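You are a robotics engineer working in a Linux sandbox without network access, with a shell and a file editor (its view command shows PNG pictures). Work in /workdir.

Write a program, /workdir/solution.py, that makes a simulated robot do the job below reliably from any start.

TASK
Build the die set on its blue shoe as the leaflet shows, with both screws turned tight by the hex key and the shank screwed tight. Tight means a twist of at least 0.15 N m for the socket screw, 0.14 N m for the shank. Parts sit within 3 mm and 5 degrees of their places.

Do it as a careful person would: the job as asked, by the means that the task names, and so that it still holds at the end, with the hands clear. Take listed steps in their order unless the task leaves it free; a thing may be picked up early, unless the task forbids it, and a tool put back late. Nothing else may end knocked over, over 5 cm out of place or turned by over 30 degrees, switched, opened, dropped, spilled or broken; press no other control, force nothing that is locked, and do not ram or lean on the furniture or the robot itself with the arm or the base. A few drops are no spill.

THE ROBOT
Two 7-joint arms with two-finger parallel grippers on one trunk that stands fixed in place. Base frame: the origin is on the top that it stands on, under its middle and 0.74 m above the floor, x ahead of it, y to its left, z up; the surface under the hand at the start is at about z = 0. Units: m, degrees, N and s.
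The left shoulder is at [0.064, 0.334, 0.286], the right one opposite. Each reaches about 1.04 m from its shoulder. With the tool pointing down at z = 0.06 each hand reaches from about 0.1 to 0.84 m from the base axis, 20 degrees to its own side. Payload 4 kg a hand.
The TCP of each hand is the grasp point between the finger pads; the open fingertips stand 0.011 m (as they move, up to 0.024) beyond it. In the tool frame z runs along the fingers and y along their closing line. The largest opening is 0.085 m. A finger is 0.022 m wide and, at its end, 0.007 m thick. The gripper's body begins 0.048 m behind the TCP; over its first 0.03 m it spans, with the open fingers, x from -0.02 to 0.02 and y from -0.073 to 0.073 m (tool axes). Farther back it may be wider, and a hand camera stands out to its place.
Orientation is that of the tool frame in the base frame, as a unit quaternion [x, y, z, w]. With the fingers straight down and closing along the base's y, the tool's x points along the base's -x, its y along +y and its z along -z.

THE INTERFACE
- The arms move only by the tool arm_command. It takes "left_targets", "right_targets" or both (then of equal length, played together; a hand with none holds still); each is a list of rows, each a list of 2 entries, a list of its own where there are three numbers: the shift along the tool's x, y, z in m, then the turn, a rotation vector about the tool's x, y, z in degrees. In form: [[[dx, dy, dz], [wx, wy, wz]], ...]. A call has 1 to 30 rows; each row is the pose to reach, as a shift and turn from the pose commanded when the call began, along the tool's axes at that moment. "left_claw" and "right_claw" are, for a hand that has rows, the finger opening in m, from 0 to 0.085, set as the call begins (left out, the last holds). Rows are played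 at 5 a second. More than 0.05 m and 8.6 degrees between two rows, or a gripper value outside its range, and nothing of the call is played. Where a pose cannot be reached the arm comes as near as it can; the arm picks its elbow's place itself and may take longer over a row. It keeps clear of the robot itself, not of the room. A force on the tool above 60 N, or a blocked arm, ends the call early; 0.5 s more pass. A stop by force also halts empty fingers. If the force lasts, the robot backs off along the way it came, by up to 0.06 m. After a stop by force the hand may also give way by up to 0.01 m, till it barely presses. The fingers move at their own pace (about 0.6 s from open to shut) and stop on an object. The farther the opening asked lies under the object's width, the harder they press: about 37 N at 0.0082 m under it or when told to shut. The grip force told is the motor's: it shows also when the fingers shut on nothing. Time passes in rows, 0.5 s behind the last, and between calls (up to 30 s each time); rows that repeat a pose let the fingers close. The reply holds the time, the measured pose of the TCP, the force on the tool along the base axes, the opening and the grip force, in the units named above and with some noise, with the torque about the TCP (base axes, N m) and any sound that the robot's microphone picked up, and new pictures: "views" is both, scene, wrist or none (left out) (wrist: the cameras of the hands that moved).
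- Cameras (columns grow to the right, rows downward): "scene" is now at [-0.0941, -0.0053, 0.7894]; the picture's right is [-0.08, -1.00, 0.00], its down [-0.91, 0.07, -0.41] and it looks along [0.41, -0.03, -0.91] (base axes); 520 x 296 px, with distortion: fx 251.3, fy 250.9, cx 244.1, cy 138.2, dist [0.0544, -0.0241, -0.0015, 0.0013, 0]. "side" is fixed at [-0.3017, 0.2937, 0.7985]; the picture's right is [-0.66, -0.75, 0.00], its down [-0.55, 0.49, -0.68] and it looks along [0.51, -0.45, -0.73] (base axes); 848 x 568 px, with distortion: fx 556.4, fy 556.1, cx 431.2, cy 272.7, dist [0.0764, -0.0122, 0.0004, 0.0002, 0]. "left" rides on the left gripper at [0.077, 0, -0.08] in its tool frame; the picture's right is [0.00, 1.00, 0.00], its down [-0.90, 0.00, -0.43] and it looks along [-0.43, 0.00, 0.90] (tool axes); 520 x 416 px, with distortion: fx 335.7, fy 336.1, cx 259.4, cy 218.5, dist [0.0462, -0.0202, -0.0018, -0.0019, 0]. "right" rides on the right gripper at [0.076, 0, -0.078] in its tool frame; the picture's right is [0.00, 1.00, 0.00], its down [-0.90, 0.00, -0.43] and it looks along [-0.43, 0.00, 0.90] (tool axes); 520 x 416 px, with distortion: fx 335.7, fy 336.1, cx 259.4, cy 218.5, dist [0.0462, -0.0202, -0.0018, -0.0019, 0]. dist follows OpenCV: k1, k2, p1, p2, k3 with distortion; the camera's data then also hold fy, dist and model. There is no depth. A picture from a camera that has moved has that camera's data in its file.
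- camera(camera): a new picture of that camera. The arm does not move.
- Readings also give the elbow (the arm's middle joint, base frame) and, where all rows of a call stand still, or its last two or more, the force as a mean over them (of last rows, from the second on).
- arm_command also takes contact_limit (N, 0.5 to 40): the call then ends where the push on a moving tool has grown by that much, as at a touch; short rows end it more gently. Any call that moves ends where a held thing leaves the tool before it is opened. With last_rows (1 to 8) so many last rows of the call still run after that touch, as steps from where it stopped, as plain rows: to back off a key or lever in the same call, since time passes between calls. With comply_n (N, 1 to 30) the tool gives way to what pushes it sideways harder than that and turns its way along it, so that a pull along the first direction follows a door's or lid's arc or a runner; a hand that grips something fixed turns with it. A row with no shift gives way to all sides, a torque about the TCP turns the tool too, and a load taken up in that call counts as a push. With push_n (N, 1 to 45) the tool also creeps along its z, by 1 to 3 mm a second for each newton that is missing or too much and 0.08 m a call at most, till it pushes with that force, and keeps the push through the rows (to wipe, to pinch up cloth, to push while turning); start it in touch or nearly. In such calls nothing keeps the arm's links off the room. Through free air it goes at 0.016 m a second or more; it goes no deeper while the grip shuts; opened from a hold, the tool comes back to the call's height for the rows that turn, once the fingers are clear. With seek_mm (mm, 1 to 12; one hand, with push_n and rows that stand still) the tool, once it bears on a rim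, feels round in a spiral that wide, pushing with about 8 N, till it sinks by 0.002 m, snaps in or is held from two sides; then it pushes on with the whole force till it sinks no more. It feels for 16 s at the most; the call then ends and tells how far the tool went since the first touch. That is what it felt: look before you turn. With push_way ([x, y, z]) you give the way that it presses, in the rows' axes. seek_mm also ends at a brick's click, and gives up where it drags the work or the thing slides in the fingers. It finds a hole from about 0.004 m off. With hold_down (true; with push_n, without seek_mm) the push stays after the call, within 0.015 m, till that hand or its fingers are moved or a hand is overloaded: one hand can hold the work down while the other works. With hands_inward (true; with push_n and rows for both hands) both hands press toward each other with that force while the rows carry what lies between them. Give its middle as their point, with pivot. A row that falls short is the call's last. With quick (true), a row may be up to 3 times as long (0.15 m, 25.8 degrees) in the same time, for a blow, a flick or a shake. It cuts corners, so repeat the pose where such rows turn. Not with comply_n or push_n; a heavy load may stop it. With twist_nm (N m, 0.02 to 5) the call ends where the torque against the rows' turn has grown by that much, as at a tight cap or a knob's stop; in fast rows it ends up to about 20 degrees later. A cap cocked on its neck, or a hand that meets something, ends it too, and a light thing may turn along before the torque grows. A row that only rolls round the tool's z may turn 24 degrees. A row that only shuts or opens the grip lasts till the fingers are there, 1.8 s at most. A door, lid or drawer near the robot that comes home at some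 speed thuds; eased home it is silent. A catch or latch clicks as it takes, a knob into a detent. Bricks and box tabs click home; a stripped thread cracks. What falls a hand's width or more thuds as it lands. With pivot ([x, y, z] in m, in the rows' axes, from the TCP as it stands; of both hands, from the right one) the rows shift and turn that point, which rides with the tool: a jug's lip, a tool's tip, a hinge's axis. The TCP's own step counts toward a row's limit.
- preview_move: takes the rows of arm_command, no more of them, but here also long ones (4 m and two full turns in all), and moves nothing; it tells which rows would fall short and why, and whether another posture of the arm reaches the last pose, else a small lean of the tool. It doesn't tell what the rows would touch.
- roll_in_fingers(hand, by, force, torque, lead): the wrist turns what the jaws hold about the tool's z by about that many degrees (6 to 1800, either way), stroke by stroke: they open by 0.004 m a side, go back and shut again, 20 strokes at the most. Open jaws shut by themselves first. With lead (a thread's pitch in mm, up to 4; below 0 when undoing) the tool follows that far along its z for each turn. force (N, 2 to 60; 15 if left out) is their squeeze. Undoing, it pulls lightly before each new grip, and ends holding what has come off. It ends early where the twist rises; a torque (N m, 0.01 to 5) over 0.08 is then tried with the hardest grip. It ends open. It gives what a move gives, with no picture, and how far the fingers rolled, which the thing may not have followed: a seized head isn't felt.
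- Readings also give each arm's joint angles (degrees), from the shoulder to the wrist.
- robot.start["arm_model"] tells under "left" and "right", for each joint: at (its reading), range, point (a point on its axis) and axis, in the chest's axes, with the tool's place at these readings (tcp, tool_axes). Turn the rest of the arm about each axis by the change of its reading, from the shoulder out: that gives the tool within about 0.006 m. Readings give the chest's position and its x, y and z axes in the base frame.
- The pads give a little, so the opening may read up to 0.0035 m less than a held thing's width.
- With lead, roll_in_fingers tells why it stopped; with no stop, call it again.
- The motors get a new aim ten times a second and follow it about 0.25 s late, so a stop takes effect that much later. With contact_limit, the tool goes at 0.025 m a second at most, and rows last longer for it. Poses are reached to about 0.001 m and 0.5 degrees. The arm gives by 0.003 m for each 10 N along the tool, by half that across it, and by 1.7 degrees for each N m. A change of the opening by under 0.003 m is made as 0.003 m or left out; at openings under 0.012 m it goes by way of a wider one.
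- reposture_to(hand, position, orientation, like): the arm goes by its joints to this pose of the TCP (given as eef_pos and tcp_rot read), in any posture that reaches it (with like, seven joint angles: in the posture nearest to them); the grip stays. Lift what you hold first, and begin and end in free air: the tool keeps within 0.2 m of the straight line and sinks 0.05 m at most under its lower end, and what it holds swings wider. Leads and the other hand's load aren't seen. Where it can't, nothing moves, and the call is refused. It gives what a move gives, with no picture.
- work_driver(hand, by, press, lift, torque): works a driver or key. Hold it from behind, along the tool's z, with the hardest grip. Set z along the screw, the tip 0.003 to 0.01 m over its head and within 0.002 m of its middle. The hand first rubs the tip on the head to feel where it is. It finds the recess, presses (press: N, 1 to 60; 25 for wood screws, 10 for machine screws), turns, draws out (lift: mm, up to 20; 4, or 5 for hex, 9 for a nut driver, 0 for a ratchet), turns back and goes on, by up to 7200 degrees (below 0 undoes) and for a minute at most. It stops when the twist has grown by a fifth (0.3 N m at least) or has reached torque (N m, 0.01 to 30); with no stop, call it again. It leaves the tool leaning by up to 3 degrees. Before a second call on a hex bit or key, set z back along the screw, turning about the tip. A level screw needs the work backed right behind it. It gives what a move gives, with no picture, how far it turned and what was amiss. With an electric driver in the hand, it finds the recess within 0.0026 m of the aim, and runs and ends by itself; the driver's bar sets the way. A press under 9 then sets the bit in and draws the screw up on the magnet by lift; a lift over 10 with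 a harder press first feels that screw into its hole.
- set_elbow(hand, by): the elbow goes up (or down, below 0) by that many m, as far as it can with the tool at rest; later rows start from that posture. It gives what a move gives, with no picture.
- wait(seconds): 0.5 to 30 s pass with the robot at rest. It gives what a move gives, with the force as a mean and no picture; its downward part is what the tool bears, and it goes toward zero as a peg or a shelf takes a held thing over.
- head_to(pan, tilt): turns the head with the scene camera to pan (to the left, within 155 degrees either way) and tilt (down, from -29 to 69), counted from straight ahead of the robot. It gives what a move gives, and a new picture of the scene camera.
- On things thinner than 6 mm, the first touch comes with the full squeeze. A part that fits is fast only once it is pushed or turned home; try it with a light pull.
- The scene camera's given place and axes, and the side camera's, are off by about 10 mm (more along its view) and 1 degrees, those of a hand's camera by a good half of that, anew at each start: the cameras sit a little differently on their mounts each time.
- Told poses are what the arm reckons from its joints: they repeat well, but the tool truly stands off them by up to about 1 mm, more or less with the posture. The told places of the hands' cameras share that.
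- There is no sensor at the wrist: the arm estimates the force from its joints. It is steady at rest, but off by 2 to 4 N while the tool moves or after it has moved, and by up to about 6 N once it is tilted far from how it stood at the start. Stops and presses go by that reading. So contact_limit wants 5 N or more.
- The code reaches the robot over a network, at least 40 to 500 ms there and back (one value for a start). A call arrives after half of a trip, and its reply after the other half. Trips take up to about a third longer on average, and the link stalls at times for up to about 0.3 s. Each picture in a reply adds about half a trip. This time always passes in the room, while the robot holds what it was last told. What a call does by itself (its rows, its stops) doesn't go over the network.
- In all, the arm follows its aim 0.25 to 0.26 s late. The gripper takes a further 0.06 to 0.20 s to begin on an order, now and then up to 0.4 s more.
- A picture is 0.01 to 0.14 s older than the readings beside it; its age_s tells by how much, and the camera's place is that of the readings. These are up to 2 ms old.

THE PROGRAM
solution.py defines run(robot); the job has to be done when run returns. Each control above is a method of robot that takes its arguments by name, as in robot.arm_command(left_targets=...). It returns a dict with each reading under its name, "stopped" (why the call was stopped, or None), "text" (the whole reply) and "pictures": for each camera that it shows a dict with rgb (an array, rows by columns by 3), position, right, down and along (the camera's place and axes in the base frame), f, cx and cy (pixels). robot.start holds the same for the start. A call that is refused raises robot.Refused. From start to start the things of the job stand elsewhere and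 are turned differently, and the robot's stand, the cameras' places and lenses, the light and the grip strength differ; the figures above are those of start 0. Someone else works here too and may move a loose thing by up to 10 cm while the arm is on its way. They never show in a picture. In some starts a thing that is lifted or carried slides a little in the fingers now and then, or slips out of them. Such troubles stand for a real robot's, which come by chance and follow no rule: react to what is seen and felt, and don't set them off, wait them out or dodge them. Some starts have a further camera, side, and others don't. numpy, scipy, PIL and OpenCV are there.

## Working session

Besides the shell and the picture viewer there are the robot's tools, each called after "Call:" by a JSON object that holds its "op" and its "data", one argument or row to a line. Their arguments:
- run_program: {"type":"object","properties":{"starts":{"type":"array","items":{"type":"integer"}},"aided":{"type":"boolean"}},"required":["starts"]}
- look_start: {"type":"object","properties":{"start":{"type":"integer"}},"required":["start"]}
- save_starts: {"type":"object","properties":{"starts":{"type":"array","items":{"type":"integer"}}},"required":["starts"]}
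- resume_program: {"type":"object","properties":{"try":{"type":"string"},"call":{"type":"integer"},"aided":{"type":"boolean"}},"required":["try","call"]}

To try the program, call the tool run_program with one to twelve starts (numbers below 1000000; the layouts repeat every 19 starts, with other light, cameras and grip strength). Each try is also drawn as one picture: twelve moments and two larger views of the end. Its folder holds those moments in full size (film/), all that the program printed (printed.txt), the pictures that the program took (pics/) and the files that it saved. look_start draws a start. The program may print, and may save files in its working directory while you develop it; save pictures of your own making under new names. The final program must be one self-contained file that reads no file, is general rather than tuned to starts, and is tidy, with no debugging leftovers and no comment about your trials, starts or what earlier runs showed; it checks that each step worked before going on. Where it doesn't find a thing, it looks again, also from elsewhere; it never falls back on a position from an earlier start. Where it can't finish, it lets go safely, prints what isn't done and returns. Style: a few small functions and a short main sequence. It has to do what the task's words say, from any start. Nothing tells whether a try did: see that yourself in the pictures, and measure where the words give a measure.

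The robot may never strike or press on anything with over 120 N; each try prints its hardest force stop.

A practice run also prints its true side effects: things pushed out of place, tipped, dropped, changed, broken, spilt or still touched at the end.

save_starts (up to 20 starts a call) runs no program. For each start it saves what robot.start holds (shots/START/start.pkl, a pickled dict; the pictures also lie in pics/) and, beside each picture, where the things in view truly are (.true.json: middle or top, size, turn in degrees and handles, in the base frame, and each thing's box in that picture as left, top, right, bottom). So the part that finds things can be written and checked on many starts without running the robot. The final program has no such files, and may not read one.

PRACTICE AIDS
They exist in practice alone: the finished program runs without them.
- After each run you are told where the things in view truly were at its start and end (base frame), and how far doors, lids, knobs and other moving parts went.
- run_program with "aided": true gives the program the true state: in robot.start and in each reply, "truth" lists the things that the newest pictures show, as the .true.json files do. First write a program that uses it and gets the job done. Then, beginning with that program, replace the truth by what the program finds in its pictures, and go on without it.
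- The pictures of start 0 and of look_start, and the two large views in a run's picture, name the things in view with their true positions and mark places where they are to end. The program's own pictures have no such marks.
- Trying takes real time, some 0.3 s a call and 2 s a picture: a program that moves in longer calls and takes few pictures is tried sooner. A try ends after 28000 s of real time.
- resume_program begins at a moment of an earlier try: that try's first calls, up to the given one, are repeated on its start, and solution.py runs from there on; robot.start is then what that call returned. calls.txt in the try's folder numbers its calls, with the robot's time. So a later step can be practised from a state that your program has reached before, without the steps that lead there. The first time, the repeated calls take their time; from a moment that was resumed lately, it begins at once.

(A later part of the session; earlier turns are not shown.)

```bash
cd /workdir; grep -n "w=0.0" runs/022_start44/log.txt | sed -n 1,12p | cut -c1-220; echo; awk -F'[][ ]' '$2>=700 && $2<=1005' runs/022_start44/log.txt | grep -v "shows line_up" | cut -c1-215 | head -42
```

```text
21:[124 193s]   arm_comm r right_c=0.0 z=110.9 F=[-1.1  0.3 -1.2] w=0.0  
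23:[129 199s]   arm_comm r contact=10 z=71.2 F=[-0.4  0.4 -0.1] w=0.0  stopped in row 7 (right hand): the force on the tool changed by as much as was asked; the commanded pose now lies on the row's line, as far along as 
24:[130 201s]   arm_comm r push_n=45 z=59.9 F=[-8.  -9.8 45.3] w=0.0  
25:[131 203s]   arm_comm r push_n=5 z=60.0 F=[-0.6 -0.2  4.5] w=0.0  
55:[202 320s]   arm_comm l left_cl=0.0 z=31.1 F=[-0.7 -2.6  3. ] w=0.0  
235:[809 1472s]   arm_comm r right_c=0.0 z=145.7 F=[-1.6 -0.4 -1.9] w=0.0 load [-20.6 -13.1  58.4] tilt 0.4 
238:[819 1491s]   arm_comm r push_n=7 z=135.8 F=[-1.  -0.2  0.5] w=0.0 load [-21.1 -13.7  49.1] tilt 0.1 
239:[820 1499s]   arm_comm r push_n=7 twist_n=0.33 z=80.1 F=[-2.8 -1.5  5.7] T=0.00 w=0.0 load [-20.5 -13.2  -6.5] tilt 0.4 
246:[845 1544s]   arm_comm r push_n=7 z=137.4 F=[-1.9 -0.6  1. ] w=0.0 load [-21.1 -13.4  42.8] tilt 0.1 
247:[846 1551s]   arm_comm r push_n=7 twist_n=0.33 z=77.2 F=[7.3 5.9 4.7] T=-0.06 w=0.0 load [-33.1 -10.4 -17.4] tilt 1.0 
248:[847 1552s]   arm_comm r right_c=0.0 z=77.1 F=[6.9 6.  4.2] w=0.0 load [-32.9 -10.5 -17.5] tilt 0.9 
249:[850 1558s]   arm_comm r right_c=0.0 z=74.7 F=[ 8.2 -2.8  3.7] w=0.0 load [-31.7 -13.  -18.6] tilt 0.5 

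[703 1256s]   grip err [-1.   0.6 -1. ] tilt 2 yaw -0.4 fits [26.2 24.6] CORRECTED foot [ 1.6 -1.  -0.8] [ 0.5  0.7 -0. ] -> err [-2.   0.1 -0.3] tilt 2 yaw -0.4 tip [ 12.1  -0.2 103.4] lean 2.8
[710 1268s]   grip err [-2.2  0.2 -0. ] tilt 2 yaw -0.1 fits [26.9 26.1] CORRECTED foot [ 0.3  0.4 -0.3] [-0.2  0.2  0. ] -> err [-2.3  0.3  0.2] tilt 2 yaw -0.1 tip [ 12.4   0.2 103.1] lean 2.9
[712 1275s]   arm_comm r push_n=7 z=164.1 F=[-0.9  0.6  7. ] w=16.4 load [-21.8 -14.1  60.5] tilt 0.4 
[713 1282s]   arm_comm r push_n=7 twist_n=0.33 z=158.3 F=[-1.4  0.3  5.5] T=0.10 w=16.4 load [-20.7 -13.4  54.7] tilt 0.3 
[717 1288s]   arm_comm r right_c=0.0 z=156.1 F=[-0.5  0.9 -1.1] w=16.4 load [-20.2 -13.2  52.9] tilt 0.5 
[725 1300s]   grip err [-2.1  0.8 -2. ] tilt 2 yaw 0.3 fits [25.7 22.9] CORRECTED foot [ 1.6 -0.9 -3.3] [0.5 2.4 0. ] -> err [-1.2  0.3  1.2] tilt 2 yaw 0.3 tip [  8.5   0.3 100. ] lean 2.4
[732 1312s]   grip err [-1.  -2.7  0.8] tilt 4 yaw -0.0 fits [27.5 21.7] CORRECTED foot [-0.2  6.2 -0.3] [-3.3  0.   0.1] -> err [-0.7  0.2  1. ] tilt 4 yaw -0.0 tip [ 8.3  6.4 99.7] lean 3.7
[739 1324s]   grip err [-0.8  0.2  1.6] tilt 1 yaw -0.3 fits [27.2 27.4] CORRECTED foot [-0.9  0.1 -0.1] [-0.1 -0.5  0. ] -> err [-0.4  0.2  1.8] tilt 1 yaw -0.3 tip [ 7.5  6.5 99.6] lean 3.4
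[741 1331s]   arm_comm r push_n=7 z=155.9 F=[-2.8 -1.1  6.9] w=16.4 load [-20.6 -14.8  55.9] tilt 0.3 
[742 1338s]   arm_comm r push_n=7 twist_n=0.33 z=154.5 F=[-1.  -0.8  6.4] T=-0.14 w=16.8 load [-22.  -11.6  54.5] tilt 0.6 
[746 1344s]   arm_comm r right_c=0.0 z=152.9 F=[-1.3 -0.7 -2.3] w=18.5 load [-22.  -12.6  53.1] tilt 0.4 
[754 1356s]   grip err [ 2.5  0.5 -3.3] tilt 2 yaw 0.2 fits [25.8 15.6] CORRECTED foot [ 1.5 -0.4 -3. ] [ 0.2 -2.4  0. ] -> err [-1.4  0.5 -0.4] tilt 2 yaw 0.3 tip [ 5.3  0.8 96.8] lean 2.4
[761 1368s]   grip err [-1.5  0.5  0.1] tilt 1 yaw -0.3 fits [25.8 25.2] CORRECTED foot [-0.6 -0.4  0. ] [ 0.2 -0.3  0. ] -> err [-1.2  0.3  0.1] tilt 1 yaw -0.3 tip [ 4.7  0.4 96.9] lean 2.7
[763 1376s]   arm_comm r push_n=7 z=154.8 F=[-1.6 -0.2  5.9] w=18.9 load [-22.6 -13.5  58.3] tilt 0.4 
[764 1383s]   arm_comm r push_n=7 twist_n=0.33 z=149.6 F=[-0.7 -0.7  5.9] T=-0.02 w=18.5 load [-21.4 -13.1  53.1] tilt 0.4 
[768 1388s]   arm_comm r right_c=0.0 z=149.3 F=[-1.5  0.8 -0.6] w=17.8 load [-21.2 -13.9  52.3] tilt 0.1 
[776 1400s]   grip err [ 0.2  0.7 -1.7] tilt 0 yaw -0.3 fits [25.2 24.9] CORRECTED foot [ 1.1 -0.8 -1.1] [ 0.4  0.1 -0. ] -> err [-0.8  0.4 -0.6] tilt 0 yaw -0.3 tip [10.7  0.4 95.9] lean 0.4
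[783 1412s]   grip err [-0.6  0.1 -0.6] tilt 1 yaw -0.2 fits [25.6 24.9] CORRECTED foot [ 0.3 -0.4 -0.5] [ 0.2 -0.   0. ] -> err [-0.9 -0.  -0.1] tilt 1 yaw -0.2 tip [11.   0.  95.4] lean 0.6
[785 1419s]   arm_comm r push_n=7 z=153.2 F=[-2.6 -1.8  6.7] w=17.8 load [-22.1 -13.9  57.8] tilt 0.1 
[786 1427s]   arm_comm r push_n=7 twist_n=0.33 z=147.5 F=[ 0.  -0.3  2.4] T=0.04 w=17.8 load [-20.5 -12.8  52.1] tilt 0.5 
[795 1439s]   grip err [-2.1  1.1 -5. ] tilt 2 yaw -0.7 fits [26.2 16.8] CORRECTED foot [-2.7 -0.3 -8.2] [ 0.2 -3.8 -0. ] -> err [-3.2  1.   3.1] tilt 2 yaw -0.7 tip [ 8.3 -0.2 87.2] lean 3.7
[802 1451s]   grip err [-3.   0.6  4.2] tilt 3 yaw -0.7 fits [27.1 27.1] CORRECTED foot [-0.7  0.4  0. ] [-0.2 -0.5 -0. ] -> err [-2.7  0.8  4.2] tilt 3 yaw -0.7 tip [ 7.6  0.2 87.2] lean 4.1
[804 1459s]   arm_comm r push_n=7 z=147.6 F=[ 0.  -1.7  8.2] w=15.0 load [-21.8 -13.2  61.2] tilt 0.3 
[805 1466s]   arm_comm r push_n=7 twist_n=0.33 z=145.4 F=[-2.3 -1.2  4.6] T=0.15 w=15.0 load [-21.1 -13.8  59. ] tilt 0.2 
[809 1472s]   arm_comm r right_c=0.0 z=145.7 F=[-1.6 -0.4 -1.9] w=0.0 load [-20.6 -13.1  58.4] tilt 0.4 
[817 1484s]   grip err [ 132.8 -208.   126.5] tilt 87 yaw 75.1 fits [6.9 5.5] CORRECTED foot [-0.8 -0.5 -0.7] [ 0.3 -0.1  0. ] -> err [ 133.4 -208.3  127.2] tilt 87 yaw 75.1 tip [14.5  0.8 86.7] lean 0.3
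[819 1491s]   arm_comm r push_n=7 z=135.8 F=[-1.  -0.2  0.5] w=0.0 load [-21.1 -13.7  49.1] tilt 0.1 
[820 1499s]   arm_comm r push_n=7 twist_n=0.33 z=80.1 F=[-2.8 -1.5  5.7] T=0.00 w=0.0 load [-20.5 -13.2  -6.5] tilt 0.4 
[829 1513s]   grip err [ 133.2 -208.7  127.3] tilt 87 yaw 75.1 fits [10.   5.1] CORRECTED foot [-21.3  -2.3   5.9] [ 1.  -7.  -0.2] -> err [ 147.3 -210.8  120.9] tilt 87 yaw 75.4 tip [-6.8 -1.5 92.6] lean 7.3
[836 1525s]   grip err [ 132.5 -209.4  126.8] tilt 87 yaw 75.3 fits [10.3  5.1] CORRECTED foot [-18.4   9.   -0.9] [-4.8 -3.8 -0.7] -> err [ 147.2 -206.2  125.2] tilt 87 yaw 75.2 tip [-25.2   7.5  91.7] lean 11.5
[843 1537s]   grip err [ 132.8 -209.3  127.2] tilt 87 yaw 75.3 fits [6.6 5.7] CORRECTED foot [-0.2 -0.  -0.6] [ 0. -0. -0.] -> err [ 133.  -209.4  127.8] tilt 87 yaw 75.3 tip [-25.4   7.5  91.2] lean 11.5
[845 1544s]   arm_comm r push_n=7 z=137.4 F=[-1.9 -0.6  1. ] w=0.0 load [-21.1 -13.4  42.8] tilt 0.1 
[846 1551s]   arm_comm r push_n=7 twist_n=0.33 z=77.2 F=[7.3 5.9 4.7] T=-0.06 w=0.0 load [-33.1 -10.4 -17.4] tilt 1.0 
[847 1552s]   arm_comm r right_c=0.0 z=77.1 F=[6.9 6.  4.2] w=0.0 load [-32.9 -10.5 -17.5] tilt 0.9 
[850 1558s]   arm_comm r right_c=0.0 z=74.7 F=[ 8.2 -2.8  3.7] w=0.0 load [-31.7 -13.  -18.6] tilt 0.5 
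[859 1572s]   grip err [ 133.3 -208.9  126.8] tilt 87 yaw 78.3 fits [8.8 4.6] CORRECTED foot [-15.8   0.8  -6.4] [-0.3 -3.6 -0.1] -> err [ 145.4 -208.6  133.1] tilt 87 yaw 78.4 tip [-20.6   1.7  86.9] lean 3.6
[866 1584s]   grip err [ 124.6 -208.7  126.7] tilt 87 yaw 83.2 fits [7.8 4. ] CORRECTED foot [15.7  3.8 -2. ] [-2.   8.4 -0.3] -> err [ 117.3 -207.4  129. ] tilt 87 yaw 83.5 tip [-4.9  5.5 85. ] lean 5.3
[873 1596s]   grip err [ 123.8 -209.3  127.3] tilt 87 yaw 83.4 fits [8.  6.6] CORRECTED foot [-0.  -0.4  0.2] [ 0.2  0.2 -0. ] -> err [ 124.  -209.4  127.1] tilt 87 yaw 83.4 tip [-4.9  5.1 85.2] lean 5.4
[875 1603s]   arm_comm r push_n=7 z=132.4 F=[ 0.3  0.3 -0.3] w=0.0 load [-21.5 -14.1  47.8] tilt 0.2 
[876 1610s]   arm_comm r push_n=7 twist_n=0.33 z=79.1 F=[-1.6  2.3  7.7] T=0.11 w=0.0 load [-20.2 -13.7  -5.3] tilt 0.9 
[877 1611s]   arm_comm r right_c=0.0 z=79.1 F=[-1.3  1.7  8. ] w=0.0 load [-20.1 -13.6  -5.4] tilt 0.9 
[879 1616s]   arm_comm r right_c=0.0 z=79.9 F=[-0.6  4.6  5.1] w=0.0 load [-20.  -13.1  -5.7] tilt 0.6 
```

```bash
cd /workdir; awk -F'[][ ]' '$2>=480 && $2<=640' runs/022_start56/log.txt | grep -v "shows line_up" | cut -c1-215 | head -24; echo;  awk -F'[][ ]' '$2>=535 && $2<=640' runs/022_start57/log.txt | grep -v "shows line_up" | cut -c1-215 | head -20
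```

```text
[485 904s]   grip err [-0.5 -2.6  4.3] tilt 3 yaw 0.1 fits [25.3 14.6] CORRECTED foot [1.1 5.4 2.5] [-2.6  0.7 -0.1] -> err [-1.  -0.3  0.9] tilt 3 yaw 0.1 tip [ -1.2  23.  108.4] lean 11.9
[492 917s]   grip err [ 0.1 -0.3  0.3] tilt 1 yaw 0.4 fits [25.3 25.5] CORRECTED foot [-0.1  0.5  0.1] [-0.3 -0.1  0. ] -> err [ 0.1 -0.1  0.1] tilt 1 yaw 0.4 tip [ -1.3  23.5 108.4] lean 12.2
[494 924s]   arm_comm r push_n=7 z=164.0 F=[ 2.5 -2.2  6.2] w=16.0 load [21.1 14.1 53. ] tilt 0.1 
[495 932s]   arm_comm r push_n=7 twist_n=0.33 z=162.9 F=[ 1.7 -0.5  6.3] T=0.41 w=16.3 load [21.  14.2 51.9] tilt 0.3 
[498 938s]   arm_comm r  z=163.2 F=[ 2.8 -0.3  0.8] w=25.2 load [29.8 -7.  54.6] tilt 11.9 stopped in row 1 (right hand): the held thing left the tool; the commanded pose is now the measured one
[498 938s] TROUBLE the hex key slipped out of the fingers
[499 939s]   arm_comm r right_c=0.0 z=163.2 F=[ 2.8 -0.4  1.1] w=16.7 load [29.9 -7.  54.7] tilt 12.0 
[507 949s]   grip err [14.9  5.  -2.5] tilt 18 yaw -0.1 fits [17.  13.5] CORRECTED foot [ -2.4 -23.2   4.8] [12.7  0.2 -0. ] -> err [ 5.3 -0.9 -3.6] tilt 18 yaw -0.0 tip [ -3.6   0.3 113.3] lean 0.5
[514 962s]   grip err [ 5.3 -0.5 -2.3] tilt 5 yaw 0.0 fits [22.6 13.7] CORRECTED foot [  3.1 -10.3  -3.2] [ 5.5  0.5 -0. ] -> err [-0.   0.4  0.6] tilt 5 yaw 0.0 tip [ -0.6 -10.  110.1] lean 6.0
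[521 975s]   grip err [0.9 0.4 0.3] tilt 1 yaw 0.1 fits [25.6 25.4] CORRECTED foot [ 0.1  0.  -0.1] [-0. -0.  0.] -> err [0.9 0.5 0.3] tilt 1 yaw 0.1 tip [ -0.5 -10.  110. ] lean 6.0
[528 989s]   arm_comm r contact=8 z=128.1 F=[1.9 0.7 0.5] w=16.3 load [269.8  87.3  17.6] tilt 0.0 
[529 992s]   arm_comm r contact=7 z=116.2 F=[2.  0.  1.8] w=16.3 load [270.3  87.3   5.7] tilt 0.1 stopped in row 5 (right hand): the force on the tool changed by as much as was asked; the commanded pose now lies on
[592 1071s] stock: missing [] 18 views 12s shoe [274.9  49.5]; spring [382.8 106.8]; spring [115.1 187.4]; top plate [328.8 407.5]; thick pillar [ 244.9 -148.8]; thin pillar [ 244.7 -109. ]; shank [405.5   7.9] L; p
[596 1092s]  choose hex key 0.2s right w 16 bother 0.0 pitch 0 spin 70 -> pitch -0 spin 3
[601 1101s]   shows take hex key edge [36.5 36.2] moved [ 0.6 -0.2] 0.2 err [-0.4 -0.4  0. ] tilt 0 yaw 0.2
[603 1105s]   arm_comm r contact=9 z=117.5 F=[1.6 0.  0.9] w=24.5  
[604 1107s]   arm_comm r right_c=0.0 z=117.3 F=[ 1.2 -0.6  1.4] w=16.7  
[610 1122s]   idle at left [   4.8  542.6  184.8  -42.    49.5 -139.7] slack 14
[615 1126s]   grip err [-0.2 -0.8 -0.5] tilt 0 yaw 0.4 fits [27.7 27.5] CORRECTED foot [ 0.5  0.1 -0.4] [-0.1 -0.  -0. ] -> err [-0.8 -0.8 -0.1] tilt 0 yaw 0.4 tip [ -0.2   0.1 111.9] lean 0.1
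[617 1134s]   arm_comm r push_n=7 z=169.5 F=[2.1 0.5 0.6] w=16.3 load [21.3 14.7 57.6] tilt 0.2 
[618 1137s]   arm_comm r push_n=7 twist_n=0.33 z=163.4 F=[2.4 0.  1.4] T=0.12 w=16.7 load [20.  15.1 51.5] tilt 0.5 stopped in row 11 (right hand): the torque grew by the amount asked; the commanded pose is now the 
[626 1146s]   grip err [-0.5  0.5 -0.2] tilt 0 yaw -0.2 fits [26.9 26.9] CORRECTED foot [-0.  -0.8 -0. ] [ 0.4 -0.  -0. ] -> err [-0.5  0.1 -0.2] tilt 0 yaw -0.2 tip [ -0.2  -0.6 111.9] lean 0.4
[628 1153s]   arm_comm r push_n=7 z=168.5 F=[2.7 0.6 1.3] w=16.3 load [20.8 14.5 56.6] tilt 0.1 
[629 1155s]   arm_comm r push_n=7 twist_n=0.33 z=164.2 F=[0.4 0.8 1.5] T=0.16 w=16.7 load [20.4 12.9 52.3] tilt 0.3 stopped in row 5 (right hand): the torque grew by the amount asked; the commanded pose is now the m

[535 1011s]   grip err [-0. -0. -0.] tilt 0 yaw -0.3 fits [32.4 32.9] CORRECTED foot [-0.5 -0.5  0.2] [ 0.3 -0.3 -0. ] -> err [ 0.1 -0.3 -0.2] tilt 0 yaw -0.3 tip [  0.3  -5.  110.9] lean 2.6
[537 1018s]   arm_comm r push_n=7 z=166.4 F=[0.5 0.  0.6] w=16.3 load [-21.  -13.3  55.4] tilt 0.3 
[538 1025s]   arm_comm r push_n=7 twist_n=0.33 z=125.0 F=[-0.1  0.4  0.7] T=-0.16 w=16.3 load [-20.5 -13.3  14. ] tilt 0.1 
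[540 1027s]   arm_comm r  z=125.0 F=[ 0.1  1.1 -0.2] w=22.1 load [-21.7  -8.8  14. ] tilt 2.3 stopped in row 2 (right hand): the held thing left the tool; the commanded pose is now the measured one
[540 1027s] TROUBLE the hex key slipped out of the fingers
[541 1028s]   arm_comm r right_c=0.0 z=125.1 F=[0.1 1.2 0. ] w=16.7 load [-21.8  -8.9  14.1] tilt 2.3 
[550 1040s]   grip err [-2.6  1.2  8.7] tilt 4 yaw -0.0 fits [34.  14.4] CORRECTED foot [-0.3  6.5  8.6] [-3.6  1.2 -0. ] -> err [ 0.6 -0.5  0.3] tilt 4 yaw 0.0 tip [ -0.    1.5 119.5] lean 1.4
[557 1052s]   grip err [ 0.3 -0.3  0.6] tilt 0 yaw -0.0 fits [34. 34.] CORRECTED foot [0.1 0.1 0.1] [-0.1 -0.   0. ] -> err [ 0.3 -0.2  0.6] tilt 0 yaw -0.0 tip [  0.1   1.6 119.5] lean 1.4
[565 1068s]   arm_comm r contact=8 z=137.1 F=[ 0.2 -0.6  1.2] w=16.7 load [266.6  95.9  17.6] tilt 0.1 
[566 1069s]   arm_comm r contact=7 z=125.1 F=[0.8 0.3 3. ] w=16.7 load [266.3  96.3   5.6] tilt 0.2 stopped in row 5 (right hand): the force on the tool changed by as much as was asked; the commanded pose now lies o
[628 1130s] stock: missing [] 18 views 11s shoe [ 275.4 -150.4]; spring [478.7 130.4]; spring [364.  -39.4]; top plate [240.5  27.5]; thick pillar [ 245.  -348.9]; thin pillar [ 244.9 -309.3]; shank [ 403.2 -236.1] 
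[633 1150s]  choose hex key 0.2s right w 16 bother 0.0 pitch 0 spin -72 -> pitch -0 spin -5
[637 1155s]   shows take hex key edge [32.7 32.9] moved [ 0.3 -0. ] 0.0 err [-0.2 -1.9  0. ] tilt 2 yaw 0.3
[639 1158s]   arm_comm r contact=9 z=117.3 F=[-0.4  1.3  1. ] w=25.5  
[640 1159s]   arm_comm r right_c=0.0 z=117.4 F=[-0.4  1.1  1.4] w=16.3  
```

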